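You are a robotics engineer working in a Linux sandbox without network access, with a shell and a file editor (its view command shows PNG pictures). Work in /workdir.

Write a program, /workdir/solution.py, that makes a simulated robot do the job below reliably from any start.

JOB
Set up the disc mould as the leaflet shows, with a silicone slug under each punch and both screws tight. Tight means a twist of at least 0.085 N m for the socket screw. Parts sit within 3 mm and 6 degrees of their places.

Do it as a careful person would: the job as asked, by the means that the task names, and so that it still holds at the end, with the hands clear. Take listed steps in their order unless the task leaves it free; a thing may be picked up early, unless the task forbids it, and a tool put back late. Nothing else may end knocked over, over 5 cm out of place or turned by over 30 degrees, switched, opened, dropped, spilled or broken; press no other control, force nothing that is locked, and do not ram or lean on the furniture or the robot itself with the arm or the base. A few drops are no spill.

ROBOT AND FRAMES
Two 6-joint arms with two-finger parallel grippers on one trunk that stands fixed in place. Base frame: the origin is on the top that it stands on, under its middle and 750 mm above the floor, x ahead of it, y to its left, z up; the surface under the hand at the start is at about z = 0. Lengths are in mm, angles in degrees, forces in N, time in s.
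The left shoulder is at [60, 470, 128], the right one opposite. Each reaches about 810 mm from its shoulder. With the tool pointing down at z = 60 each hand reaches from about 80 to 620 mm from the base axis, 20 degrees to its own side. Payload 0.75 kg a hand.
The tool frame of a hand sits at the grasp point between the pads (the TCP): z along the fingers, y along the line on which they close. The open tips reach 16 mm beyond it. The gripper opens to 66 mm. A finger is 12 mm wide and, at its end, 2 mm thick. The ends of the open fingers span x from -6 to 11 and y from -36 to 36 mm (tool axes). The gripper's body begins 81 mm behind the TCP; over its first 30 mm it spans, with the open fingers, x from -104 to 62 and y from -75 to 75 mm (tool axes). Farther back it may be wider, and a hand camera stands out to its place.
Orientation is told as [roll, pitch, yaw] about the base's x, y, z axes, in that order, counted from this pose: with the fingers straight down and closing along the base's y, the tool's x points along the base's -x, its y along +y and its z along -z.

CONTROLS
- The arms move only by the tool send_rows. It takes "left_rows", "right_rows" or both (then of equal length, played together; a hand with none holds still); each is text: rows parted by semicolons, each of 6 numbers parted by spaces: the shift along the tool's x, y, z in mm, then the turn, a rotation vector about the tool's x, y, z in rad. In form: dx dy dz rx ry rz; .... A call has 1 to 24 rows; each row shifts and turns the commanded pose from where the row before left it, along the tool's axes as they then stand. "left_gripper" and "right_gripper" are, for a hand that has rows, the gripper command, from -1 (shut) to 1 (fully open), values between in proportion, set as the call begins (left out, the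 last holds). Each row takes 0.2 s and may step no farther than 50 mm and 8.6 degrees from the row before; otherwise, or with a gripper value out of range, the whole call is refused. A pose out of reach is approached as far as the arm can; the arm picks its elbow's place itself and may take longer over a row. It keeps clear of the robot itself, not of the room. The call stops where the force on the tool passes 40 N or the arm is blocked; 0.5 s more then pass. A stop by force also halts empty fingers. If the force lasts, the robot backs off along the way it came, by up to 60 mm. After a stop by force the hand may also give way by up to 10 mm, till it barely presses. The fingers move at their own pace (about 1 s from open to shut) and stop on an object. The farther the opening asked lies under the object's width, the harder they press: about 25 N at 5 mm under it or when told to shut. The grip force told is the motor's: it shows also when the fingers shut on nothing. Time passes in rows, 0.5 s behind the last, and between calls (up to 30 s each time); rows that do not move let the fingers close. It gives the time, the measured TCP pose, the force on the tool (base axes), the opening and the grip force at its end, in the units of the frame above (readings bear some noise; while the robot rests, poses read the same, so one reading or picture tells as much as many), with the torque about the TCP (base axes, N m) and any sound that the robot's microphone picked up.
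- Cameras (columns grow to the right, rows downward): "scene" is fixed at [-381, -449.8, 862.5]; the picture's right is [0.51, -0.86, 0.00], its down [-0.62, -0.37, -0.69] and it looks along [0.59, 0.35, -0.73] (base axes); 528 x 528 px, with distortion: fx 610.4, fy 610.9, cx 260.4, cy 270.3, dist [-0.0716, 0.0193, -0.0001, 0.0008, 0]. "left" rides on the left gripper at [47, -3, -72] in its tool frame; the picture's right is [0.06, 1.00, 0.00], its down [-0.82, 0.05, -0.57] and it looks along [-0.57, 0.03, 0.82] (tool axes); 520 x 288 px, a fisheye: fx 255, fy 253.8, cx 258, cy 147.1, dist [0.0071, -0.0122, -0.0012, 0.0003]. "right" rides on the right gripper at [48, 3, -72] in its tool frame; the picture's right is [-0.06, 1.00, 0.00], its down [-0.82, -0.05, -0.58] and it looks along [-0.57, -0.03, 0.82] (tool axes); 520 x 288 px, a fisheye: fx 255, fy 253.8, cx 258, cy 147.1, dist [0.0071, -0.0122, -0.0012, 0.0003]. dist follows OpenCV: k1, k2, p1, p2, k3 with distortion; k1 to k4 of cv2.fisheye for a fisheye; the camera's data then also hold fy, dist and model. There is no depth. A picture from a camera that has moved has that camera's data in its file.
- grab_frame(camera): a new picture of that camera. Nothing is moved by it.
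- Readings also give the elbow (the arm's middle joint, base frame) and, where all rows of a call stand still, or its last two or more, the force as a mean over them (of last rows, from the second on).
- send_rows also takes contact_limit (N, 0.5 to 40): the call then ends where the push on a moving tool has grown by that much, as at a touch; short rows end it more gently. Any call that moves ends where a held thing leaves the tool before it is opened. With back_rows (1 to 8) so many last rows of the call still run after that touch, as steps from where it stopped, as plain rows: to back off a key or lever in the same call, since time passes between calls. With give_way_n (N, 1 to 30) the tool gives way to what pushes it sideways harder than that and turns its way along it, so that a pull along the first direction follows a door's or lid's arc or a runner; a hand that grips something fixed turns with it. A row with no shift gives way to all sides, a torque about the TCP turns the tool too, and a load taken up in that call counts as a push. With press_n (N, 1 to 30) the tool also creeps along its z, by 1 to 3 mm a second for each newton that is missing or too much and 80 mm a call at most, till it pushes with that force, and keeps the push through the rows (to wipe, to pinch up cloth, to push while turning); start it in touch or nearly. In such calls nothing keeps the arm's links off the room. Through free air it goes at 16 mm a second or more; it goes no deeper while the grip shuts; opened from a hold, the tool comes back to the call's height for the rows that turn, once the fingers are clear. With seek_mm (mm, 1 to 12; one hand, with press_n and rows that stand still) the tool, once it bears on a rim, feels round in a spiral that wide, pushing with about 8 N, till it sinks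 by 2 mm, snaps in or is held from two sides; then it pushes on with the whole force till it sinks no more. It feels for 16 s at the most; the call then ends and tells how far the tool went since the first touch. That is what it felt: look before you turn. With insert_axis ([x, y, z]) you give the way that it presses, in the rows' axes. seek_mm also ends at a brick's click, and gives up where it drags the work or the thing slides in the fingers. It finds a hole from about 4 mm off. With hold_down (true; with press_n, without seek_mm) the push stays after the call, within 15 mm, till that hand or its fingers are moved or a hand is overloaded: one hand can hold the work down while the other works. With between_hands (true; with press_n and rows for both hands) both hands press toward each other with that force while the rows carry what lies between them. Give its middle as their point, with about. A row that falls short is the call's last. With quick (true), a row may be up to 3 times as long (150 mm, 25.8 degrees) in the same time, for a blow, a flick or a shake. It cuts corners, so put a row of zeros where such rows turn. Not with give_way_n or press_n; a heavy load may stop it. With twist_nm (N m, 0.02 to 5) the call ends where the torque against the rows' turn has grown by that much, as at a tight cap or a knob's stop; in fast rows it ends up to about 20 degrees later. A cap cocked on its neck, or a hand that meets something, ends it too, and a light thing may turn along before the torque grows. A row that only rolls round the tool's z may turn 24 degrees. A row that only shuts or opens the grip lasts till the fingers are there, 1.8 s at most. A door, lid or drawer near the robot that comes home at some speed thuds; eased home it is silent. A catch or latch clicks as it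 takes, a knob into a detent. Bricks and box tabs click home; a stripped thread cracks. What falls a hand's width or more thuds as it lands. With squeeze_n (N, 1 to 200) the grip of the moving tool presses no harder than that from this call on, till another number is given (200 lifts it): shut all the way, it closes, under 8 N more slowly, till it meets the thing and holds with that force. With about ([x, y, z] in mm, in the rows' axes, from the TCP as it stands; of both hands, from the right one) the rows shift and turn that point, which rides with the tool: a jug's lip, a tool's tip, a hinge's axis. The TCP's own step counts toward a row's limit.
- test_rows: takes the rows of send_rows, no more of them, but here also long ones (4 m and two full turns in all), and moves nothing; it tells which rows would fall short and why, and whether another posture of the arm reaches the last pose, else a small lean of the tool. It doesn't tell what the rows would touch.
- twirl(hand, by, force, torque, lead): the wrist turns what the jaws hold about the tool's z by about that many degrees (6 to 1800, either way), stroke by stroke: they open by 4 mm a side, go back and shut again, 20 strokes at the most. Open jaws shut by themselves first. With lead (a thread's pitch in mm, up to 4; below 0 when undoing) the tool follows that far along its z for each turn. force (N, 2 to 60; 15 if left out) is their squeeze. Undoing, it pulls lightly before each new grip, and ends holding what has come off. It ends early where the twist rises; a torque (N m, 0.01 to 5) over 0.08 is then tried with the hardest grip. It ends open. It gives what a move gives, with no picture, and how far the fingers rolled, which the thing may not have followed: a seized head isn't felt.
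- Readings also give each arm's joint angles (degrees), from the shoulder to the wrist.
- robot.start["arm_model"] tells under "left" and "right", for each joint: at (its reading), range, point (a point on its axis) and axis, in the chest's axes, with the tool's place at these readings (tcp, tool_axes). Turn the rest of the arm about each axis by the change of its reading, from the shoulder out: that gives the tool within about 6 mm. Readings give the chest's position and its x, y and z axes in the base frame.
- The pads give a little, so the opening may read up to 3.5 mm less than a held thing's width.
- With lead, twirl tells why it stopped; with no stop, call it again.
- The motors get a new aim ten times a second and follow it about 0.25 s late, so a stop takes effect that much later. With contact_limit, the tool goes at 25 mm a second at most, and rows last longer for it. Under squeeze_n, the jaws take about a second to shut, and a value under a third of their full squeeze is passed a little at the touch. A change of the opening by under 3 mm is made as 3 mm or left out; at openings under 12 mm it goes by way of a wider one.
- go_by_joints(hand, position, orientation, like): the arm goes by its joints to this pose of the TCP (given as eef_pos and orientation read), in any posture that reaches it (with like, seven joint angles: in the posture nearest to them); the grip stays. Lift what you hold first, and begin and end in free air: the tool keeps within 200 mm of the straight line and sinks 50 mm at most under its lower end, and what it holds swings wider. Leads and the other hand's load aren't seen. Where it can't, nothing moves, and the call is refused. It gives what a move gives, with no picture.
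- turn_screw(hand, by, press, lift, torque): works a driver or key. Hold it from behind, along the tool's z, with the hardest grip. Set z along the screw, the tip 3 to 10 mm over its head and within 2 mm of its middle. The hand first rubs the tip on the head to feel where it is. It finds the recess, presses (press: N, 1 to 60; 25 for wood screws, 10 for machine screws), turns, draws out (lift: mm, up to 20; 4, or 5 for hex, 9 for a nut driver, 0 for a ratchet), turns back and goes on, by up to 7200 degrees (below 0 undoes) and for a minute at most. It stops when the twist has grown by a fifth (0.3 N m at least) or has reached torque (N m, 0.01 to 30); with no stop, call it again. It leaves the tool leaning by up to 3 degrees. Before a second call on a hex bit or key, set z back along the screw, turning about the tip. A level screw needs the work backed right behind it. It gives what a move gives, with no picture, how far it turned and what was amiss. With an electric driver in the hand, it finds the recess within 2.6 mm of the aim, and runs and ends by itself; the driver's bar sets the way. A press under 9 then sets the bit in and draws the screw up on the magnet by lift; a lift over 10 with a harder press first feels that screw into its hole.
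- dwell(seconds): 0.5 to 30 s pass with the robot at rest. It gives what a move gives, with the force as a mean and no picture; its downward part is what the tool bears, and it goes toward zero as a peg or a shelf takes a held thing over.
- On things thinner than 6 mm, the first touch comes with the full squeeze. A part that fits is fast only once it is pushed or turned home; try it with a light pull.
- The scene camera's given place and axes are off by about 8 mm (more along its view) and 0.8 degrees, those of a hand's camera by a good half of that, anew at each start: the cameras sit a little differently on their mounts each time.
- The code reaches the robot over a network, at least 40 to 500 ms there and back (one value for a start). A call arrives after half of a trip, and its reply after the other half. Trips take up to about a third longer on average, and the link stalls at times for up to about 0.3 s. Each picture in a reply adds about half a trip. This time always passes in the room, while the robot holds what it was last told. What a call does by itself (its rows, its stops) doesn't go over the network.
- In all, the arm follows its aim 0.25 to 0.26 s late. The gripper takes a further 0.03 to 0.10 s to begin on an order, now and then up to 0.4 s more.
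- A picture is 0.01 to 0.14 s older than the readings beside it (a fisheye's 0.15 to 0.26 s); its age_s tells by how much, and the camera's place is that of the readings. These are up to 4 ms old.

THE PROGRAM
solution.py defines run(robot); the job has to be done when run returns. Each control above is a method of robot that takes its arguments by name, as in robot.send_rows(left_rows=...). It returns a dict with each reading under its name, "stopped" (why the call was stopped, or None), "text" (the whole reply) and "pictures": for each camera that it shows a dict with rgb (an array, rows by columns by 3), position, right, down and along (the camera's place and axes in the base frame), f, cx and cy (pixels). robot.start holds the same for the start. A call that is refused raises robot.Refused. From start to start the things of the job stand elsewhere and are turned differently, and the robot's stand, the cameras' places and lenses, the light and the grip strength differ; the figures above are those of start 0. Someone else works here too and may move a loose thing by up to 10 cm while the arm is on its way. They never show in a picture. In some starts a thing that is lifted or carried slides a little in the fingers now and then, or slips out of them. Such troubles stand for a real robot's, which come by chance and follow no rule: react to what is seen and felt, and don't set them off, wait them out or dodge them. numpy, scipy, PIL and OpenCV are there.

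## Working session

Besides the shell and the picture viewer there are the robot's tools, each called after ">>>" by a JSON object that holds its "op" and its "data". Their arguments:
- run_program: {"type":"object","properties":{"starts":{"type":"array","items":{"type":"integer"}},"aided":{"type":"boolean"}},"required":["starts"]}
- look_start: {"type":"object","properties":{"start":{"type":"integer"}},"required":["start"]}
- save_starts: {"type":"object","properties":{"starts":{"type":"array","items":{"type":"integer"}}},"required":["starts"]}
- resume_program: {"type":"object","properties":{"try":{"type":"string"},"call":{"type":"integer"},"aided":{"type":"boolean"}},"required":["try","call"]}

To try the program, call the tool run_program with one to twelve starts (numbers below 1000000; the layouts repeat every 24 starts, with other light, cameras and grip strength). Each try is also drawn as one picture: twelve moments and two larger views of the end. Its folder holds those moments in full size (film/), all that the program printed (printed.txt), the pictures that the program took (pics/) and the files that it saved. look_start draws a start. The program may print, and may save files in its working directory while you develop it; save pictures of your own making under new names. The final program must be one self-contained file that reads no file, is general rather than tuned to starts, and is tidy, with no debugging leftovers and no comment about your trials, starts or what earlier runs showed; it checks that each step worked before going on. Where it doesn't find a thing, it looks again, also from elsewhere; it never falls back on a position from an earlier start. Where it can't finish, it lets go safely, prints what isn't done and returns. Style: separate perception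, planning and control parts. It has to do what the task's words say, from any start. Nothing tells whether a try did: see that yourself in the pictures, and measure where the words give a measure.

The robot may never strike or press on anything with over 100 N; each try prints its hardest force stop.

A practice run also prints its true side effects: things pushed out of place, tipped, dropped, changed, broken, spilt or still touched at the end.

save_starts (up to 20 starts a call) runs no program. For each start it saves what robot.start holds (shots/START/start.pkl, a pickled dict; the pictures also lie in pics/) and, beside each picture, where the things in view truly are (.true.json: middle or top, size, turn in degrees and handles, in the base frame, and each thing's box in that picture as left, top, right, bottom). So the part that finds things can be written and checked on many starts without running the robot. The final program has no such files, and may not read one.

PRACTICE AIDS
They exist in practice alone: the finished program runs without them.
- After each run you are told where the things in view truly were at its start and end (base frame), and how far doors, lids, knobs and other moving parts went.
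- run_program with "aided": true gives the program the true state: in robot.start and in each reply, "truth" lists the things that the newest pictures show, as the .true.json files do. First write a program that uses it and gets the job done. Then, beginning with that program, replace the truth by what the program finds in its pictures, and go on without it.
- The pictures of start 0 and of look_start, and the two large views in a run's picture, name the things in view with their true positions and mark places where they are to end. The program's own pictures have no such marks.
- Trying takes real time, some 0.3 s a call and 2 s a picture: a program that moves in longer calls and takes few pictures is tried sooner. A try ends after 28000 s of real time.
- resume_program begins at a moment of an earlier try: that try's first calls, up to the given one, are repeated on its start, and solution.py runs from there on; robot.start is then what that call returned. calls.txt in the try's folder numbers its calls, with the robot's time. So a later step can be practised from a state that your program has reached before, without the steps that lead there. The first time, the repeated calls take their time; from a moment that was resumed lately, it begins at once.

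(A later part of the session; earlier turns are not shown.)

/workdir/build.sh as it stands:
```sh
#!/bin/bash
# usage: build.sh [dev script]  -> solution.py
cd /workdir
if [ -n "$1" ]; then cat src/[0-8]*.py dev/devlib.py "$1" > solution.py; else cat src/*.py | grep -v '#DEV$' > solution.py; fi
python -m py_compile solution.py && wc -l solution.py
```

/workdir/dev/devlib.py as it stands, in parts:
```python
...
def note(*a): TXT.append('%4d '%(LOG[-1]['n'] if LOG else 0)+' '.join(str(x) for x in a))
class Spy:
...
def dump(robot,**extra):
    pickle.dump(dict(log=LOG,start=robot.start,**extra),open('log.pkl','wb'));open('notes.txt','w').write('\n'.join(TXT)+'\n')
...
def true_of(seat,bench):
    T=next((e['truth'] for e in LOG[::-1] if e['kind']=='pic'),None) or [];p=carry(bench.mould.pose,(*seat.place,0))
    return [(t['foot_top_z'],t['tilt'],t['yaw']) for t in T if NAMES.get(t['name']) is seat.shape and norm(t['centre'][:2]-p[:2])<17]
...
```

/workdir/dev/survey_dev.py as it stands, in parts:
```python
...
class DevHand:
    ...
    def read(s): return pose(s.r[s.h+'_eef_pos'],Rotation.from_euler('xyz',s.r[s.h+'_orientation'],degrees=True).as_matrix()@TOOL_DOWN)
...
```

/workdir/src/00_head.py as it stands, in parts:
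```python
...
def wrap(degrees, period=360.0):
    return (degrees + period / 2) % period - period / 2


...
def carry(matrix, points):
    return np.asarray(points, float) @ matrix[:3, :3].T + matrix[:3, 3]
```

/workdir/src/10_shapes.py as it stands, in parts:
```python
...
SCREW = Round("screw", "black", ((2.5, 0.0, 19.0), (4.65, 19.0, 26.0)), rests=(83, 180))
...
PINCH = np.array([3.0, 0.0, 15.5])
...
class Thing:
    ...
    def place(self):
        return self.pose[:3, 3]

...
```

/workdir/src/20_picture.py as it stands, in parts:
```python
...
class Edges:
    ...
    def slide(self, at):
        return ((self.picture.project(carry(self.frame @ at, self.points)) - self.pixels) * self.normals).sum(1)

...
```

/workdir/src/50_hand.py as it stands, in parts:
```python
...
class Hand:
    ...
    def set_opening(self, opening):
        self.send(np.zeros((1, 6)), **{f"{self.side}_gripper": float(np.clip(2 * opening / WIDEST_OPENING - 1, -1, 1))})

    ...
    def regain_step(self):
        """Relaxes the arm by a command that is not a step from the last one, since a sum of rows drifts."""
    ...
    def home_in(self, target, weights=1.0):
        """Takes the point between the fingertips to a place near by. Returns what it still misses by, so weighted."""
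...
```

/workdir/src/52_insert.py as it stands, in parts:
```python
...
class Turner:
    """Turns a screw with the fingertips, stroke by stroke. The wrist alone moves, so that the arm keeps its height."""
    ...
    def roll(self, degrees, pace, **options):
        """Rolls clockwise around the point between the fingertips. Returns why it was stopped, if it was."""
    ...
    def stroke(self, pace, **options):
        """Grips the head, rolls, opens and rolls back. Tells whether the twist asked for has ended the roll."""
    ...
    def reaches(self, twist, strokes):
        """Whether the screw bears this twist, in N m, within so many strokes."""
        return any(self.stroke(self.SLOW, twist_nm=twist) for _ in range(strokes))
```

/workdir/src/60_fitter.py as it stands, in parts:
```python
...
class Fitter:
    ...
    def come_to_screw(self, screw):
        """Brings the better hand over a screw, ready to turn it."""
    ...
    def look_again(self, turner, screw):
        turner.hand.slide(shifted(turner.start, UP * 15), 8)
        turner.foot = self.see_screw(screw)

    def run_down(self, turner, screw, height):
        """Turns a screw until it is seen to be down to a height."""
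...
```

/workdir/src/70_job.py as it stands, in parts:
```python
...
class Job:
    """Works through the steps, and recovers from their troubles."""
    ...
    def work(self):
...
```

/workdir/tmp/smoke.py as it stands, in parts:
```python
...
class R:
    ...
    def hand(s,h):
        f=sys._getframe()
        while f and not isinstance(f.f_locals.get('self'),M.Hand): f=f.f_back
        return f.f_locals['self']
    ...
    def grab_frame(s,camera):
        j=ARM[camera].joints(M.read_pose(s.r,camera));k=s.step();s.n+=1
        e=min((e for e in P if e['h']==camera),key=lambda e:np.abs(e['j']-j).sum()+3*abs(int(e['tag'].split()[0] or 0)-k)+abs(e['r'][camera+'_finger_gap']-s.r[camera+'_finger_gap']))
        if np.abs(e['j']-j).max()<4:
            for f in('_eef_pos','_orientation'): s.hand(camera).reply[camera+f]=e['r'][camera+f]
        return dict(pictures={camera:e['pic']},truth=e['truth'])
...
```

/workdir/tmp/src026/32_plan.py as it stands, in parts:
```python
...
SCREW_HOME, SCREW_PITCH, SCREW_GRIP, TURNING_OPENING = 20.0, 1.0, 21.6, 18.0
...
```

```bash
cd /workdir; for b in 051 053; do stat -c '%y %n' runs/${b}_start*/solution.py | sort | head -1; stat -c '%y %n' runs/${b}_start*/printed.txt | sort; done; cat dev/devlib.py; cat tmp/ed.py; sed -n 1,40p tmp/smoke.py; grep -n "G " runs/046_start*/notes.txt | cut -c1-230 | head -70
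```

```text
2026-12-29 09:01:00.014649882 +0000 runs/051_start148/solution.py
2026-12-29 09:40:51.404502008 +0000 runs/051_start148/printed.txt
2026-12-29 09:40:53.484502107 +0000 runs/051_start156/printed.txt
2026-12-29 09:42:11.676505845 +0000 runs/051_start149/printed.txt
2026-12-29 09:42:13.022384095 +0000 runs/051_start150/printed.txt
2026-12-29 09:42:37.983040529 +0000 runs/051_start154/printed.txt
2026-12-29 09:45:16.252514669 +0000 runs/051_start155/printed.txt
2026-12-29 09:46:06.036517049 +0000 runs/051_start157/printed.txt
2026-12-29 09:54:16.178709940 +0000 runs/051_start159/printed.txt
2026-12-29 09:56:21.618022739 +0000 runs/051_start153/printed.txt
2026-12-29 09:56:44.193565569 +0000 runs/051_start158/printed.txt
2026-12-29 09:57:36.764105466 +0000 runs/051_start152/printed.txt
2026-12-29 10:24:13.532817203 +0000 runs/051_start151/printed.txt
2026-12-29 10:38:30.068108158 +0000 runs/053_start151/solution.py
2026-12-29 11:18:30.167291939 +0000 runs/053_start168/printed.txt
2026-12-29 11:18:53.574606709 +0000 runs/053_start163/printed.txt
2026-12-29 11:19:01.624783597 +0000 runs/053_start165/printed.txt
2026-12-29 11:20:42.440788417 +0000 runs/053_start169/printed.txt
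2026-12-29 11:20:50.888971420 +0000 runs/053_start170/printed.txt
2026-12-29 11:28:58.584812136 +0000 runs/053_start160/printed.txt
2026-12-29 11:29:13.208812835 +0000 runs/053_start166/printed.txt
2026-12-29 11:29:28.574346561 +0000 runs/053_start164/printed.txt
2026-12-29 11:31:27.681278214 +0000 runs/053_start162/printed.txt
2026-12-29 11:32:21.879223255 +0000 runs/053_start151/printed.txt
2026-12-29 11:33:33.908825298 +0000 runs/053_start167/printed.txt
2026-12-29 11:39:46.312843101 +0000 runs/053_start161/printed.txt


# ---- dev only ----
import pickle
np.set_printoptions(precision=2,suppress=True,linewidth=200)
LOG=[];TXT=[]
def note(*a): TXT.append('%4d '%(LOG[-1]['n'] if LOG else 0)+' '.join(str(x) for x in a))
class Spy:
    def __init__(s,robot): s._r=robot;s.start=robot.start;s.Refused=robot.Refused;s.last=robot.start;s.n=0;s.tag=''
    def __getattr__(s,name):
        f=getattr(s._r,name)
        def g(**k):
            r=f(**k);s.n+=1
            if name=='grab_frame': LOG.append(dict(kind='pic',n=s.n,tag=s.tag,h=k['camera'],r=s.last,pic=r['pictures'][k['camera']],truth=r.get('truth')))
            else:
                rr={a:b for a,b in r.items() if a!='pictures'};LOG.append(dict(kind=name,n=s.n,k=k,r=rr,tag=s.tag))
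                if name!='test_rows': s.last=rr
            return r
        return g
def dump(robot,**extra):
    pickle.dump(dict(log=LOG,start=robot.start,**extra),open('log.pkl','wb'));open('notes.txt','w').write('\n'.join(TXT)+'\n')
def tpose(t): return flat_pose(t['centre'][0],t['centre'][1],t['yaw'],t['foot_top_z'][0])
def nominal_mount(start,h):
    p=start['pictures'][h];return inv(read_pose(start,h))@pose(p['position'],Rotation.from_matrix(np.c_[p['right'],p['down'],p['along']]).as_matrix())
DEG=np.array([1,1,1,57.3,57.3,57.3])
NAMES={'cavity insert':INSERT,'retainer plate':RETAINER,'press plate':PRESS_PLATE,'brass punch':PUNCH,'silicone slug':SLUG,'socket screw':SCREW,'guide pillar':PILLAR,'stem thermometer':THERMOMETER,'mould bolster':BOLSTER}
def true_of(seat,bench):
    T=next((e['truth'] for e in LOG[::-1] if e['kind']=='pic'),None) or [];p=carry(bench.mould.pose,(*seat.place,0))
    return [(t['foot_top_z'],t['tilt'],t['yaw']) for t in T if NAMES.get(t['name']) is seat.shape and norm(t['centre'][:2]-p[:2])<17]
def _fixed():
    d={k:v for k,v in globals().items() if isinstance(v,(Round,Block))}
    d.update({'seat%d'%k:m for k,m in enumerate(SEATS)});return d
CLASSES=lambda:{k:v for k,v in globals().items() if isinstance(v,type) and v.__module__==__name__}
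def save_state(F,robot,name):
    ids={id(v):k for k,v in {**_fixed(),**CLASSES()}.items()};ids[id(robot)]='robot'
    class P(pickle.Pickler):
        def persistent_id(s,o): return ids.get(id(o))
    with open(name,'wb') as f:P(f).dump(F)
def load_state(robot,name):
    d={**_fixed(),**CLASSES(),'robot':robot}
    class U(pickle.Unpickler):
        def persistent_load(s,k): return d[k]
    return U(open(name,'rb')).load()
def true_play():
    T={t['name']:t for t in next((e['truth'] for e in LOG[::-1] if e['kind']=='pic'),None) or []}
    if 'mould bolster' in T and 'press plate' in T: return carry(inv(tpose(T['mould bolster'])),T['press plate']['centre'])[:2]+(12,0)
def _p(p): return p if p.startswith('/') else '/workdir/src/'+p
def sub(p,a,b):
    p=_p(p);s=open(p).read()
    assert s.count(a)==1,(p,a,s.count(a))
    open(p,'w').write(s.replace(a,b))
def cut(p,a,b,new=''):
    p=_p(p);s=open(p).read();i=s.index(a);j=s.index(b,i) if b else len(s);open(p,'w').write(s[:i]+new+s[j:])
# kinematic mock: runs solution.py against the logged pictures of a run. usage: smoke.py RUN [max calls]
import sys,os,pickle,time,numpy as np
src=open('/workdir/solution.py').read();import types;M=types.ModuleType('solution');sys.modules['solution']=M;exec(compile(src,'solution.py','exec'),M.__dict__)
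d=pickle.load(open('/workdir/runs/%s/log.pkl'%sys.argv[1],'rb'));MAX=int(sys.argv[2]) if len(sys.argv)>2 else 10**9
os.makedirs('/tmp/smoke',exist_ok=True);os.chdir('/tmp/smoke')
ARM={h:M.Arm(h) for h in M.SIDES};P=[e for e in d['log'] if e['kind']=='pic']
for e in P: e['j']=ARM[e['h']].joints(M.read_pose(e['r'],e['h']))
class Done(BaseException): pass
class R:
    class Refused(Exception): pass
    def __init__(s): s.start=d['start'];s.r={k:v for k,v in s.start.items() if k!='pictures'};s.cmd={h:M.read_pose(s.r,h) for h in M.SIDES};s.n=0
    def hand(s,h):
        f=sys._getframe()
        while f and not isinstance(f.f_locals.get('self'),M.Hand): f=f.f_back
        return f.f_locals['self']
    def step(s):
        f=sys._getframe()
        while f and 'step' not in f.f_locals or (f and not isinstance(f.f_locals['step'],M.Step)): f=f.f_back
        return M.leaflet_steps().index(f.f_locals['step']) if f else 99
    def reply(s,h):
        s.n+=1
        if s.n>MAX: raise Done
        H=s.hand(h);j=ARM[h].joints(s.cmd[h]);q=j-(ARM[h].joints(H.command_for(j))-j);T=ARM[h].tool(q);s.r=dict(s.r,stopped=None)
        s.r[h+'_eef_pos']=T[:3,3].tolist();s.r[h+'_orientation']=M.Rotation.from_matrix(T[:3,:3]@M.TOOL_DOWN).as_euler('xyz',degrees=True).tolist();return s.r
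    def send_rows(s,**k):
        h='left' if 'left_rows' in k else 'right'
        for row in k[h+'_rows'].split(';'):
            v=np.array(row.split(),float);assert np.linalg.norm(v[:3])<=50*(1+2*k.get('quick',0)) and np.linalg.norm(v[3:])<=.1501*(1+2*k.get('quick',0)),v
            s.cmd[h]=s.cmd[h]@M.step_pose(v)
        r=s.reply(h)
        if h+'_gripper' in k:
            g=k[h+'_gripper'];f=sys._getframe()
            while f and f.f_code.co_name not in('grip','stroke'): f=f.f_back
            r[h+'_finger_gap']=33*(g+1) if g>-1 else (f.f_locals.get('width',9)-.7 if f else 0);r[h+'_gripper_force']=30*(g==-1)
        if 'twist_nm' in k: r['stopped']='the torque grew'
        return r
    def go_by_joints(s,hand,position,orientation,like):
        s.cmd[hand]=M.read_pose({hand+'_eef_pos':position,hand+'_orientation':orientation},hand);return s.reply(hand)
    def grab_frame(s,camera):
        j=ARM[camera].joints(M.read_pose(s.r,camera));k=s.step();s.n+=1
runs/046_start53/notes.txt:204: 439 G entry (23.0, 36.0) right
runs/046_start53/notes.txt:216: 482 G down (20.0, -83.0)
runs/046_start53/notes.txt:229: 522 G up 6 sq 30.5 [(20.0, -83.0), (20.0, -84.0), (20.0, -84.0)]
runs/046_start53/notes.txt:242: 564 G up 10 sq 20.7 [(20.0, -91.0), (20.0, -91.0), (20.0, -92.0)]
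runs/046_start53/notes.txt:255: 605 G up 14 sq 11.9 [(20.0, -92.0), (20.0, -93.0), (20.0, -93.0)]
runs/046_start53/notes.txt:268: 647 G up 18 sq 22.9 [(20.0, -94.0), (20.0, -95.0), (20.0, -95.0)]
runs/046_start53/notes.txt:281: 692 G up 22 sq 21.5 [(20.0, -96.0), (20.0, -97.0), (20.0, -98.0)]
runs/046_start53/notes.txt:294: 733 G up 26 sq 24.2 [(20.0, -100.0), (20.0, -101.0), (20.0, -102.0)]
runs/046_start53/notes.txt:307: 776 G up 200 sq 32.8 [(20.0, -104.0), (20.0, -106.0), (20.0, -108.0)]
runs/046_start53/notes.txt:314: 811 G again 10 sq 19.3 [(20.0, -108.0)]
runs/046_start53/notes.txt:321: 842 G again 18 sq 21.4 [(20.0, -108.0)]
runs/046_start53/notes.txt:322: 855 G undo A 6 sq 16.4 (20.0, -108.0) -> (20.0, -107.0)
runs/046_start53/notes.txt:323: 867 G undo A 10 sq 10.1 (20.0, -108.0) -> (20.0, -106.0)
runs/046_start53/notes.txt:324: 879 G undo A 14 sq 17.4 (20.0, -108.0) -> (20.0, -105.0)
runs/046_start53/notes.txt:325: 891 G undo A 18 sq 21.3 (20.0, -108.0) -> (20.0, -103.0)
runs/046_start53/notes.txt:326: 902 G undo A 22 sq 23.4 (20.0, -108.0) -> (20.0, -101.0)
runs/046_start53/notes.txt:327: 915 G undo A 26 sq 25.4 (20.0, -108.0) -> (20.0, -99.0)
runs/046_start53/notes.txt:328: 928 G undo A 200 sq 32.6 (20.0, -108.0) -> (20.0, -96.0)
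runs/046_start53/notes.txt:329: 940 G undo A 200 sq 32.7 (20.0, -108.0) -> (20.0, -93.0)
runs/046_start53/notes.txt:330: 953 G undo A 200 sq 32.8 (20.0, -108.0) -> (20.0, 28.0)
runs/046_start53/notes.txt:351:1045 G full 200 sq 33.2 [(20.0, -98.0), (20.0, -102.0), (20.0, -105.0), (20.0, -109.0)]
runs/046_start53/notes.txt:352:1058 G undo B 10 sq 20.4 (20.0, -109.0) -> (20.0, -107.0)
runs/046_start53/notes.txt:353:1071 G undo B 14 sq 16.8 (20.0, -109.0) -> (20.0, -106.0)
runs/046_start53/notes.txt:354:1083 G undo B 18 sq 22.3 (20.0, -109.0) -> (20.0, -105.0)
runs/046_start53/notes.txt:355:1094 G undo B 22 sq 23.4 (20.0, -109.0) -> (20.0, -103.0)
runs/046_start53/notes.txt:356:1105 G undo B 26 sq 24.6 (20.0, -109.0) -> (20.0, -101.0)
runs/046_start53/notes.txt:357:1117 G undo B 200 sq 33.0 (20.0, -109.0) -> (20.0, -33.0)
runs/046_start53/notes.txt:358:1378 G slow (20.0, -120.0)
runs/046_start53/notes.txt:359:1391 G undo C 10 sq 9.1 (20.0, -120.0) -> (20.0, -119.0)
runs/046_start53/notes.txt:360:1402 G undo C 14 sq 15.7 (20.0, -120.0) -> (20.0, -118.0)
runs/046_start53/notes.txt:361:1415 G undo C 18 sq 16.6 (20.0, -120.0) -> (20.0, -116.0)
runs/046_start53/notes.txt:362:1427 G undo C 22 sq 22.7 (20.0, -120.0) -> (20.0, -114.0)
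runs/046_start53/notes.txt:363:1439 G undo C 26 sq 23.0 (20.0, -120.0) -> (20.0, -111.0)
runs/046_start53/notes.txt:364:1451 G undo C 200 sq 32.6 (20.0, -120.0) -> (20.0, -108.0)
runs/046_start53/notes.txt:365:1464 G undo C 200 sq 33.0 (20.0, -120.0) -> (20.0, -104.0)
runs/046_start53/notes.txt:366:1476 G undo C 200 sq 33.1 (20.0, -120.0) -> (20.0, -32.0)
runs/046_start60/notes.txt:210: 493 G entry (23.0, 51.0) right
runs/046_start60/notes.txt:222: 536 G down (20.0, -69.0)
runs/046_start60/notes.txt:235: 574 G up 6 sq 8.7 [(20.0, -76.0), (20.0, -77.0), (20.0, -77.0)]
runs/046_start60/notes.txt:248: 612 G up 10 sq 18.0 [(20.0, -78.0), (20.0, -78.0), (20.0, -80.0)]
runs/046_start60/notes.txt:261: 653 G up 14 sq 20.6 [(20.0, -81.0), (20.0, -82.0), (20.0, -83.0)]
runs/046_start60/notes.txt:274: 694 G up 18 sq 20.1 [(20.0, -85.0), (20.0, -85.0), (20.0, -86.0)]
runs/046_start60/notes.txt:287: 733 G up 22 sq 20.9 [(20.0, -87.0), (20.0, -89.0), (20.0, -89.0)]
runs/046_start60/notes.txt:300: 774 G up 26 sq 23.1 [(20.0, -91.0), (20.0, -92.0), (20.0, -93.0)]
runs/046_start60/notes.txt:313: 813 G up 200 sq 32.9 [(20.0, -95.0), (20.0, -96.0), (20.0, -98.0)]
runs/046_start60/notes.txt:320: 844 G again 10 sq 20.3 [(20.0, -98.0)]
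runs/046_start60/notes.txt:327: 877 G again 18 sq 17.2 [(20.0, -99.0)]
runs/046_start60/notes.txt:328: 890 G undo A 6 sq 15.0 (20.0, -99.0) -> (20.0, -98.0)
runs/046_start60/notes.txt:329: 903 G undo A 10 sq 9.7 (20.0, -99.0) -> (20.0, -97.0)
runs/046_start60/notes.txt:330: 915 G undo A 14 sq 20.1 (20.0, -99.0) -> (20.0, -95.0)
runs/046_start60/notes.txt:331: 928 G undo A 18 sq 22.2 (20.0, -99.0) -> (20.0, -93.0)
runs/046_start60/notes.txt:332: 940 G undo A 22 sq 23.2 (20.0, -99.0) -> (20.0, -91.0)
runs/046_start60/notes.txt:333: 951 G undo A 26 sq 24.4 (20.0, -99.0) -> (20.0, -20.0)
runs/046_start60/notes.txt:354:1032 G full 200 sq 33.2 [(20.0, -92.0), (20.0, -96.0), (20.0, -99.0), (20.0, -103.0)]
runs/046_start60/notes.txt:355:1046 G undo B 10 sq 12.4 (20.0, -103.0) -> (20.0, -102.0)
runs/046_start60/notes.txt:356:1057 G undo B 14 sq 19.1 (20.0, -103.0) -> (20.0, -100.0)
runs/046_start60/notes.txt:357:1069 G undo B 18 sq 20.1 (20.0, -103.0) -> (20.0, -98.0)
runs/046_start60/notes.txt:358:1080 G undo B 22 sq 22.3 (20.0, -103.0) -> (20.0, -96.0)
runs/046_start60/notes.txt:359:1092 G undo B 26 sq 23.7 (20.0, -103.0) -> (20.0, -93.0)
runs/046_start60/notes.txt:360:1103 G undo B 200 sq 33.1 (20.0, -103.0) -> (20.0, -19.0)
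runs/046_start60/notes.txt:361:1364 G slow (20.0, -114.0)
runs/046_start60/notes.txt:362:1378 G undo C 10 sq 9.2 (20.0, -114.0) -> (20.0, -113.0)
runs/046_start60/notes.txt:363:1390 G undo C 14 sq 12.2 (20.0, -114.0) -> (20.0, -113.0)
runs/046_start60/notes.txt:364:1403 G undo C 18 sq 22.9 (20.0, -114.0) -> (20.0, -111.0)
runs/046_start60/notes.txt:365:1415 G undo C 22 sq 20.5 (20.0, -114.0) -> (20.0, -109.0)
runs/046_start60/notes.txt:366:1427 G undo C 26 sq 22.5 (20.0, -114.0) -> (20.0, -107.0)
runs/046_start60/notes.txt:367:1439 G undo C 200 sq 33.1 (20.0, -114.0) -> (20.0, -103.0)
runs/046_start60/notes.txt:368:1451 G undo C 200 sq 33.2 (20.0, -114.0) -> (20.0, -99.0)
runs/046_start60/notes.txt:369:1462 G undo C 200 sq 32.5 (20.0, -114.0) -> (20.0, -95.0)
runs/046_start61/notes.txt:230: 493 G entry (23.0, 50.0) right
```

View /workdir/runs/053_start167/film.png

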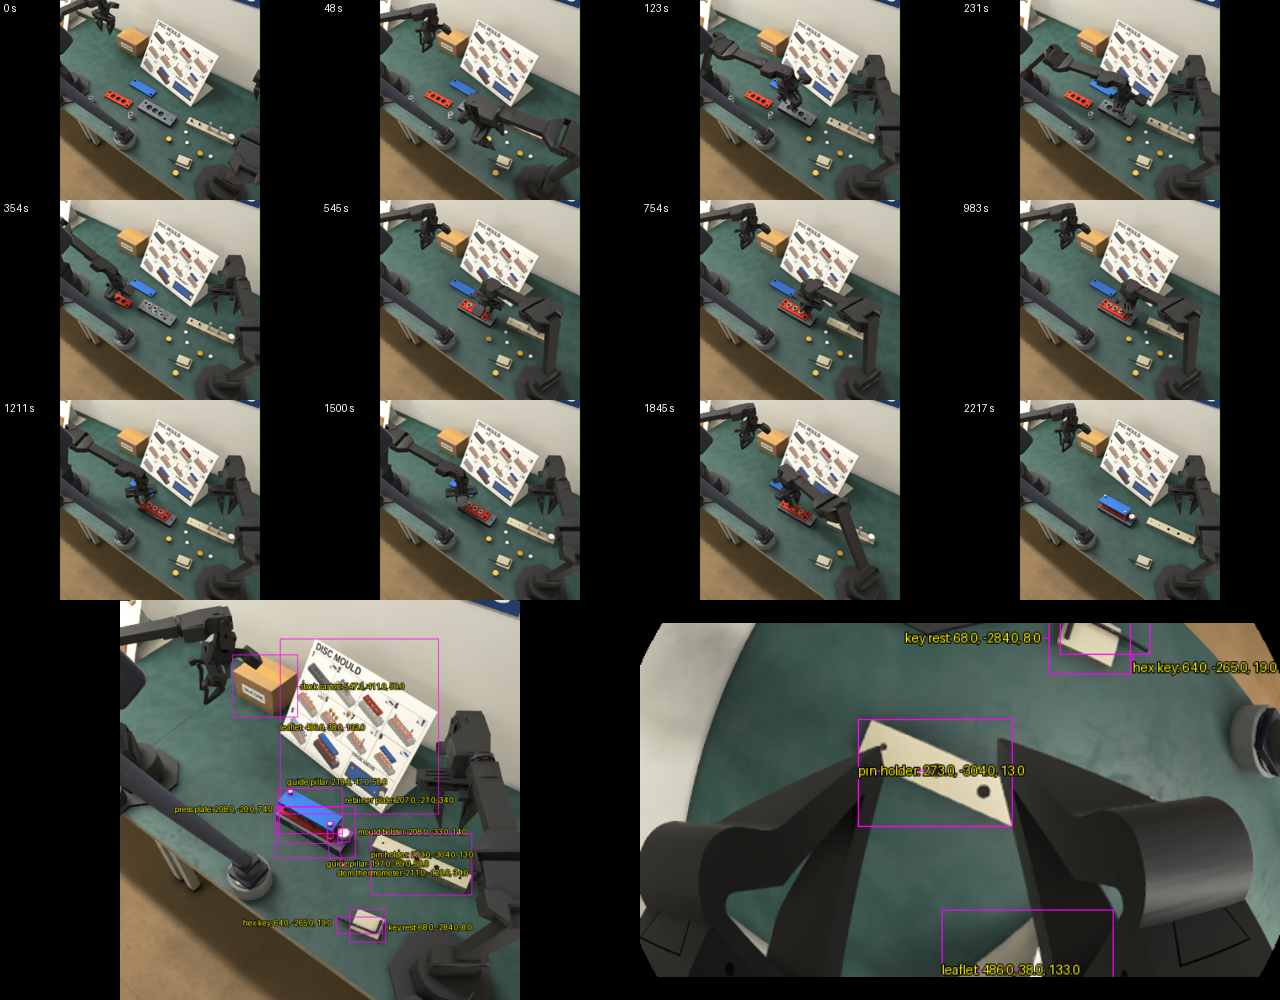

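```bash
cd /workdir; cat > dev/e34.py <<'E'
def checkpoint(job,step,trouble): pass
_steps=leaflet_steps
def leaflet_steps():
    s=_steps();far=[x for x in s if x.seat and x.seat.shape is SCREW and x.seat.place[0]<0 and x.action!='tighten']
    return s[:5]+far
def run(robot):
    import traceback
    robot=Spy(robot);job=Job(robot)
    try:
        job.work()
        F=job.fitter;bench=job.bench;seat=leaflet_steps()[-1].seat;screw=job.members[seat]
        turner=F.come_to_screw(screw);hand=turner.hand
        def yaw():
            t=true_of(seat,bench)
            if not t:
                robot.grab_frame(camera='scene');t=true_of(seat,bench)
            return (t[0][0][0],t[0][2]) if t else None
        def again(): F.look_again(turner,screw);return yaw()
        note('G entry',yaw(),hand.side)
        F.run_down(turner,screw,SCREW_HOME);note('G down',yaw())
        snug=turner.reaches(F.SNUG_TWIST,5);note('G snug',snug,again(),'sq',turner.squeeze)
        for count in range(int(np.clip(1.4*(37-turner.squeeze),6,22))):
            if count%5==0 and count: note('G base',count,again())
            turner.stroke(Turner.SLOW)
        note('G base end',count+1,again());dump(robot)
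        for k in range(5):
            r=[int(turner.stroke(Turner.SLOW,twist_nm=F.TIGHT_TWIST)) for _ in range(5)];note('G extra',r,again())
        dump(robot);y0=yaw()
        for k in range(12):
            hand.slide(turner.start,5);hand.regain_step();hand.home_in(carry(turner.start,PINCH))
            turner.roll(130,21);hand.set_opening(0);turner.roll(-125,8);hand.set_opening(20);y=again();note('G undo',y)
            if y and y0 and abs(wrap(y[1]-y0[1]))>50: break
        print('ok')
    except Exception: note(traceback.format_exc());print('CRASH')
    finally: dump(robot)
E
./build.sh dev/e34.py
for f in runs/0{34,48}_start*/notes.txt; do echo $f $(grep "  stroke" $f | grep -o "\] [0-9.]* " | awk '{print $2}' | sort -n | awk '{a[NR]=$1}END{print a[int(NR/2)]}'); done | sort -k2 -n | head -6
timeout 200 python tmp/smoke.py 034_start42 60 2>&1 | tail -3
```

```text
3305 solution.py
runs/048_start117/notes.txt
runs/034_start42/notes.txt 19.9
runs/034_start51/notes.txt 22.9
runs/034_start48/notes.txt 23.1
runs/048_start115/notes.txt 26.0
runs/048_start116/notes.txt 27.0
    d=pickle.load(open('/workdir/runs/%s/log.pkl'%sys.argv[1],'rb'));MAX=int(sys.argv[2]) if len(sys.argv)>2 else 10**9
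                  ~~~~^^^^^^^^^^^^^^^^^^^^^^^^^^^^^^^^^^^^^^^^^^^^^
FileNotFoundError: [Errno 2] No such file or directory: '/workdir/runs/034_start42/log.pkl'
```

```bash
cd /workdir; ls runs/*/log.pkl 2>/dev/null | tail -5; python -m pyflakes solution.py 2>&1 | head; python - <<'E'
import types,sys
src=open('/workdir/solution.py').read();M=types.ModuleType('solution');sys.modules['solution']=M;exec(compile(src,'solution.py','exec'),M.__dict__)
print([str(s) for s in M.leaflet_steps()])
E
df -h /workdir | tail -1
```

```text
runs/032_start23/log.pkl
runs/035_start41/log.pkl
runs/045_start92/log.pkl
runs/045_start99/log.pkl
runs/052_start151/log.pkl
python3.13: No module named pyflakes
['survey the bench', 'set in the insert at (24.0, 0.0)', 'set in the insert at (-12.0, 0.0)', 'set in the insert at (-48.0, 0.0)', 'set in the retainer plate at (-12.0, 0.0)', 'set in the screw at (-80.0, -13.0)', 'start the screw at (-80.0, -13.0)']
/dev/vda        252G  8.3G   73G  11% /
```

>>> {"op": "run_program", "data": {"starts": [167,42,48], "aided": true}}

```text
start 167: the program ran to its end; ended at 1745 s after 1182 calls; force stops 0; side effects: none; picture: runs/054_start167/film.png
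truly, at the start (base frame, mm): mould bolster middle [208.0, -33.0, 14.0], turned -88.0 degrees; cavity insert middle [18.0, 98.0, 20.0], turned -65.0 degrees; silicone slug middle [159.0, -245.0, 6.0], turned -114.0 degrees; brass punch middle [118.0, -168.0, 14.0], turned -95.0 degrees; cavity insert middle [115.0, 62.0, 20.0], turned -119.0 degrees; silicone slug middle [204.0, -210.0, 6.0], turned -71.0 degrees; brass punch middle [2.0, -283.0, 14.0], turned -109.0 degrees; cavity insert middle [68.0, 301.0, 20.0], turned -85.0 degrees; silicone slug middle [164.0, -367.0, 6.0], turned -69.0 degrees; brass punch middle [141.0, -322.0, 14.0], turned -123.0 degrees; retainer plate middle [162.0, 195.0, 6.0], turned -85.0 degrees; press plate middle [303.0, 137.0, 6.0], turned -90.0 degrees; guide pillar middle [272.0, -294.0, 44.0], turned -83.0 degrees; guide pillar middle [278.0, -344.0, 44.0], turned -83.0 degrees; stem thermometer middle [285.0, -401.0, 28.0], turned -83.0 degrees; socket screw middle [262.0, -205.0, 26.0], turned -83.0 degrees
truly, at the end (base frame, mm): mould bolster middle [208.0, -34.0, 14.0], turned -88.0 degrees; cavity insert middle [207.0, 14.0, 30.0], turned -78.0 degrees; silicone slug middle [159.0, -245.0, 6.0], turned -114.0 degrees; brass punch middle [118.0, -168.0, 14.0], turned -95.0 degrees; cavity insert middle [208.0, -22.0, 30.0], turned -90.0 degrees; silicone slug middle [204.0, -210.0, 6.0], turned -71.0 degrees; brass punch middle [2.0, -283.0, 14.0], turned -109.0 degrees; cavity insert middle [209.0, -58.0, 30.0], turned -68.0 degrees; silicone slug middle [164.0, -367.0, 6.0], turned -69.0 degrees; brass punch middle [141.0, -322.0, 14.0], turned -123.0 degrees; retainer plate middle [208.0, -22.0, 34.0], turned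 -88.0 degrees; press plate middle [303.0, 137.0, 6.0], turned -90.0 degrees; guide pillar middle [272.0, -294.0, 44.0], turned -83.0 degrees; guide pillar middle [278.0, -344.0, 44.0], turned -83.0 degrees; stem thermometer middle [285.0, -401.0, 28.0], turned -83.0 degrees; socket screw middle [38.0, -139.0, 4.0], turned 96.0 degrees
ok

start 42: the program ran to its end; ended at 1587 s after 988 calls; force stops 0; side effects: none; picture: runs/054_start42/film.png
truly, at the start (base frame, mm): mould bolster middle [164.0, 2.0, 14.0], turned -77.0 degrees; cavity insert middle [53.0, 135.0, 20.0], turned -109.0 degrees; silicone slug middle [137.0, -148.0, 6.0], turned -93.0 degrees; brass punch middle [78.0, -52.0, 14.0], turned -99.0 degrees; cavity insert middle [0.0, 231.0, 20.0], turned -119.0 degrees; silicone slug middle [137.0, -195.0, 6.0], turned -120.0 degrees; brass punch middle [43.0, -217.0, 14.0], turned -94.0 degrees; cavity insert middle [-57.0, 239.0, 20.0], turned -94.0 degrees; silicone slug middle [179.0, -324.0, 6.0], turned -98.0 degrees; brass punch middle [79.0, -314.0, 14.0], turned -93.0 degrees; retainer plate middle [80.0, 268.0, 6.0], turned -95.0 degrees; press plate middle [211.0, 266.0, 6.0], turned -106.0 degrees; guide pillar middle [243.0, -263.0, 44.0], turned -92.0 degrees; guide pillar middle [241.0, -313.0, 44.0], turned -92.0 degrees; stem thermometer middle [240.0, -371.0, 28.0], turned -92.0 degrees; socket screw middle [246.0, -173.0, 26.0], turned -92.0 degrees
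truly, at the end (base frame, mm): mould bolster middle [165.0, 1.0, 14.0], turned -77.0 degrees; cavity insert middle [171.0, -23.0, 30.0], turned -93.0 degrees; silicone slug middle [137.0, -148.0, 6.0], turned -93.0 degrees; brass punch middle [78.0, -52.0, 14.0], turned -99.0 degrees; cavity insert middle [154.0, 48.0, 30.0], turned -91.0 degrees; silicone slug middle [137.0, -195.0, 6.0], turned -120.0 degrees; brass punch middle [43.0, -217.0, 14.0], turned -94.0 degrees; cavity insert middle [163.0, 12.0, 30.0], turned -21.0 degrees; silicone slug middle [179.0, -324.0, 6.0], turned -98.0 degrees; brass punch middle [79.0, -314.0, 14.0], turned -93.0 degrees; retainer plate middle [162.0, 12.0, 34.0], turned -76.0 degrees; press plate middle [211.0, 266.0, 6.0], turned -106.0 degrees; guide pillar middle [241.0, -313.0, 44.0], turned -92.0 degrees; stem thermometer middle [240.0, -371.0, 28.0], turned -92.0 degrees; socket screw middle [134.0, 76.0, 33.0], turned 64.0 degrees; pin holder middle [243.0, -273.0, 13.0], turned -92.0 degrees
ok

start 48: the program ran to its end; ended at 1648 s after 976 calls; force stops 1, the hardest at 40 N; side effects: none; picture: runs/054_start48/film.png
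truly, at the start (base frame, mm): mould bolster middle [206.0, -31.0, 14.0], turned -53.0 degrees; cavity insert middle [71.0, 120.0, 20.0], turned -108.0 degrees; silicone slug middle [161.0, -240.0, 6.0], turned -119.0 degrees; brass punch middle [105.0, -194.0, 14.0], turned -66.0 degrees; cavity insert middle [74.0, 179.0, 20.0], turned -60.0 degrees; silicone slug middle [193.0, -302.0, 6.0], turned -57.0 degrees; brass punch middle [99.0, -280.0, 14.0], turned -79.0 degrees; cavity insert middle [108.0, 298.0, 20.0], turned -103.0 degrees; silicone slug middle [179.0, -339.0, 6.0], turned -87.0 degrees; brass punch middle [178.0, -400.0, 14.0], turned -81.0 degrees; retainer plate middle [176.0, 216.0, 6.0], turned -89.0 degrees; press plate middle [280.0, 218.0, 6.0], turned -115.0 degrees; guide pillar middle [257.0, -312.0, 44.0], turned -88.0 degrees; guide pillar middle [259.0, -362.0, 44.0], turned -88.0 degrees; stem thermometer middle [262.0, -420.0, 28.0], turned -88.0 degrees; socket screw middle [253.0, -222.0, 26.0], turned -88.0 degrees
truly, at the end (base frame, mm): mould bolster middle [206.0, -31.0, 14.0], turned -54.0 degrees; cavity insert middle [220.0, -50.0, 30.0], turned -85.0 degrees; silicone slug middle [161.0, -240.0, 6.0], turned -119.0 degrees; brass punch middle [105.0, -194.0, 14.0], turned -66.0 degrees; cavity insert middle [199.0, -21.0, 30.0], turned -39.0 degrees; silicone slug middle [193.0, -302.0, 6.0], turned -57.0 degrees; brass punch middle [99.0, -280.0, 14.0], turned -79.0 degrees; cavity insert middle [178.0, 8.0, 30.0], turned -97.0 degrees; silicone slug middle [179.0, -339.0, 6.0], turned -87.0 degrees; brass punch middle [178.0, -400.0, 14.0], turned -81.0 degrees; retainer plate middle [199.0, -21.0, 34.0],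 turned -54.0 degrees; press plate middle [280.0, 218.0, 6.0], turned -115.0 degrees; guide pillar middle [257.0, -312.0, 44.0], turned -88.0 degrees; guide pillar middle [259.0, -362.0, 44.0], turned -88.0 degrees; stem thermometer middle [262.0, -420.0, 28.0], turned -88.0 degrees; socket screw middle [148.0, 26.0, 33.0], turned 66.0 degrees
ok
```

```bash
cd /workdir; for s in 167 42 48; do echo == $s; grep -n "G \|TROUBLE\|== " runs/054_start$s/notes.txt | cut -c1-170; done
```

```text
== 167
1:   0 == survey the bench 
14:  82 == set in the insert at (24.0, 0.0) 
38: 125 == set in the insert at (-12.0, 0.0) 
92: 194 == set in the insert at (-48.0, 0.0) 
116: 233 == set in the retainer plate at (-12.0, 0.0) 
166: 302 == set in the screw at (-80.0, -13.0) 
191: 353 TROUBLE Askew the screw has given way in the fingers 
192: 353 == set in the screw at (-80.0, -13.0) recover
195: 368 == set in the screw at (-80.0, -13.0) 
205: 381 TROUBLE Trouble the screw is not home 
206: 381 == set in the screw at (-80.0, -13.0) recover
207: 383 == set in the screw at (-80.0, -13.0) 
231: 435 == start the screw at (-80.0, -13.0) 
247: 481 G entry None left
256: 522 G down None
261: 536 G snug True None sq 19.5
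270: 584 G base 5 None
279: 633 G base 10 None
288: 685 G base 15 None
297: 739 G base 20 None
303: 764 G base end 22 None
312: 818 G extra [1, 0, 0, 0, 0] None
321: 868 G extra [0, 0, 0, 0, 0] None
330: 919 G extra [1, 0, 0, 0, 0] None
339: 973 G extra [0, 0, 0, 0, 0] None
348:1032 G extra [0, 1, 1, 0, 0] None
352:1044 G undo None
356:1057 G undo None
360:1069 G undo None
364:1080 G undo None
368:1092 G undo None
372:1105 G undo None
376:1118 G undo None
380:1130 G undo None
384:1142 G undo None
388:1156 G undo None
392:1167 G undo None
396:1182 G undo None
== 42
1:   0 == survey the bench 
15:  82 == set in the insert at (24.0, 0.0) 
39: 122 == set in the insert at (-12.0, 0.0) 
62: 158 == set in the insert at (-48.0, 0.0) 
85: 194 == set in the retainer plate at (-12.0, 0.0) 
106: 234 == set in the screw at (-80.0, -13.0) 
135: 292 == start the screw at (-80.0, -13.0) 
151: 335 G entry (23.0, 74.0) left
160: 377 G down (20.0, -46.0)
166: 395 G snug True (20.0, -52.0) sq 19.7
175: 443 G base 5 (20.0, -61.0)
184: 493 G base 10 (20.0, -65.0)
193: 538 G base 15 (20.0, -69.0)
202: 585 G base 20 (20.0, -72.0)
208: 609 G base end 22 (20.0, -73.0)
217: 661 G extra [0, 1, 0, 0, 1] (20.0, -75.0)
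226: 714 G extra [0, 0, 1, 0, 0] (20.0, -77.0)
235: 763 G extra [0, 0, 0, 0, 0] (20.0, -78.0)
244: 811 G extra [0, 0, 0, 0, 1] (20.0, -79.0)
253: 856 G extra [0, 0, 0, 0, 0] (20.0, -80.0)
257: 867 G undo (20.0, -78.0)
261: 878 G undo (20.0, -76.0)
265: 891 G undo (20.0, -74.0)
269: 902 G undo (20.0, -71.0)
273: 912 G undo (20.0, -69.0)
277: 922 G undo (20.0, -67.0)
281: 933 G undo (20.0, -65.0)
285: 944 G undo (20.0, -63.0)
289: 955 G undo (20.0, -60.0)
293: 966 G undo (20.0, -58.0)
297: 976 G undo (20.0, -56.0)
301: 988 G undo (20.0, 64.0)
== 48
1:   0 == survey the bench 
13:  82 == set in the insert at (24.0, 0.0) 
47: 133 == set in the insert at (-12.0, 0.0) 
71: 172 == set in the insert at (-48.0, 0.0) 
94: 207 == set in the retainer plate at (-12.0, 0.0) 
119: 246 == set in the screw at (-80.0, -13.0) 
142: 283 TROUBLE Trouble the right arm was stopped in row 1 (right hand): the force on the tool passed its limit at 40 N (the readings are from after the stop); the comma
143: 283 == set in the screw at (-80.0, -13.0) recover
144: 285 == set in the screw at (-80.0, -13.0) 
164: 308 TROUBLE Askew the screw has given way in the fingers 
165: 308 == set in the screw at (-80.0, -13.0) recover
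168: 322 == set in the screw at (-80.0, -13.0) 
178: 334 TROUBLE Trouble the screw is not home 
179: 334 == set in the screw at (-80.0, -13.0) recover
180: 336 == set in the screw at (-80.0, -13.0) 
203: 371 == start the screw at (-80.0, -13.0) 
219: 415 G entry (23.0, 74.0) left
228: 451 G down (20.0, -44.0)
233: 463 G snug True (20.0, -61.0) sq 23.2
242: 512 G base 5 (20.0, -70.0)
251: 556 G base 10 (20.0, -77.0)
260: 603 G base 15 (20.0, -81.0)
268: 640 G base end 19 (20.0, -83.0)
277: 690 G extra [1, 1, 0, 1, 1] (20.0, -84.0)
286: 741 G extra [0, 0, 0, 1, 1] (20.0, -85.0)
295: 786 G extra [1, 1, 0, 0, 1] (20.0, -86.0)
304: 836 G extra [1, 1, 1, 0, 1] (20.0, -87.0)
313: 886 G extra [1, 1, 0, 0, 1] (20.0, -87.0)
317: 898 G undo (20.0, -85.0)
321: 909 G undo (20.0, -83.0)
325: 919 G undo (20.0, -81.0)
329: 930 G undo (20.0, -79.0)
333: 941 G undo (20.0, -77.0)
337: 951 G undo (20.0, -74.0)
341: 963 G undo (20.0, -58.0)
345: 976 G undo (20.0, 66.0)
```

```bash
cd /workdir; cp tmp/final_d.py solution.py; sed -n 186,212p runs/054_start167/notes.txt | cut -c1-170; echo; sed -n 136,143p runs/054_start48/notes.txt | cut -c1-200; for b in 034 039 044 048 051 053; do t0=$(stat -c %Y runs/${b}_start*/solution.py | sort -n | head -1); echo $b $(for f in runs/${b}_start*/printed.txt; do echo $(( ($(stat -c %Y $f)-t0)/60 )); done | sort -n); done
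```

```text
 333      gap -1.9 miss 0.9 down 1.7 lag 1.2 [-1.05 -1.4  -3.48] 2.5
 338      sunk 6.5 lag 4.2 8.3
 346      centred [0.48 1.06 7.41]
 353      sunk 1.5 lag 5.4 11.5
 353   sunk to 23.5
 353 TROUBLE Askew the screw has given way in the fingers 
 353 == set in the screw at (-80.0, -13.0) recover
 355  put down [  31.63 -144.83    1.86] 48 0
 365      sunk -2.2 lag 0.3 2.3
 368 == set in the screw at (-80.0, -13.0) 
 372   group bolster 0.80 0.37 [ 0.06 -0.59  0.23  0.25 -0.04  0.09]
 372   judge 0.27 0.72 [-0.05  0.22  0.67 -0.13  0.01  0.  ]
 375   group bolster 0.81 0.45 [-0.58  0.05 -0.39  0.27 -0.02  0.12]
 375   judge 0.17 0.64 [-0.02  0.06  0.87 -0.12 -0.05 -0.  ]
 378   group bolster 0.75 0.37 [-0.42 -0.46 -0.38 -0.21  0.16  0.29]
 378   judge 0.27 0.65 [-0.28 -0.05  2.88  0.07 -0.24  0.  ]
 381   group bolster 0.76 0.44 [-0.48 -0.83 -0.55 -0.17 -0.02  0.13]
 381   judge 0.25 0.72 [-0.06 -0.03  0.04  0.01  0.    0.  ]
 381   cocked [(0.3, 0.81, [-0.9, -0.4, -1.1, 2.2, 2.3, 0.0]), (0.27, 0.64, [-1.0, -0.9, 2.8, 4.8, -5.4, -0.0]), (0.3, 0.72, [-1.0, -0.5, 7.2, 6.2, 1.4, -0.0]), (0.3, 0.6
 381 TROUBLE Trouble the screw is not home 
 381 == set in the screw at (-80.0, -13.0) recover
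 383 == set in the screw at (-80.0, -13.0) 
 383  take screw right 0 60 9.3 27.3 look [ 265.67 -247.12   13.  ] 0
 387   group rack 0.87 0.39 [-0.83  0.84 -0.16  0.12 -0.01 -0.06]
 387   spare screw 0.88 0.67 [ 0.07  0.07  0.01 -0.01  0.01 -0.  ]
 389   spare screw 0.80 0.67 [-0.25 -0.09  0.02 -0.01  0.   -0.  ]
 395   shut 8.6 20.4 [0.92 1.24 0.54]

 271      gap 2.7 miss 0.8 down 0.0 lag -3.8 [-0.29 -1.59 -0.48] 2.0
 272      gap -0.5 miss 1.5 down 0.0 lag -4.0 [-0.19 -1.6  -0.68] -0.5
 273      gap -0.7 miss 1.5 down 0.0 lag -3.6 [-0.64 -0.31 -0.26] 1.6
 274      gap -0.3 miss 0.7 down 1.7 lag -2.1 [-0.58  0.49 -0.49] 1.6
 275      gap -0.5 miss 0.8 down 1.7 lag -2.3 [-1.13  0.34 -2.48] -0.2
 276      gap -2.5 miss 1.3 down 0.0 lag -2.7 [-1.15 -0.02 -2.87] 1.8
 283 TROUBLE Trouble the right arm was stopped in row 1 (right hand): the force on the tool passed its limit at 40 N (the readings are from after the stop); the commanded pose is now the measured one 
 283 == set in the screw at (-80.0, -13.0) recover
034 32 33 33 35 35 37 38 41 43 44 44 48
039 18 34 36 37 38 38 40 40 40 40 52 53
044 31 32 33 34 35 35 36 37 41 42 45 73
048 39 39 39 39 40 42 43 44 45 46 46 47
051 39 39 41 41 41 44 45 53 55 55 56 83
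053 40 40 40 42 42 50 50 50 52 53 55 61
```

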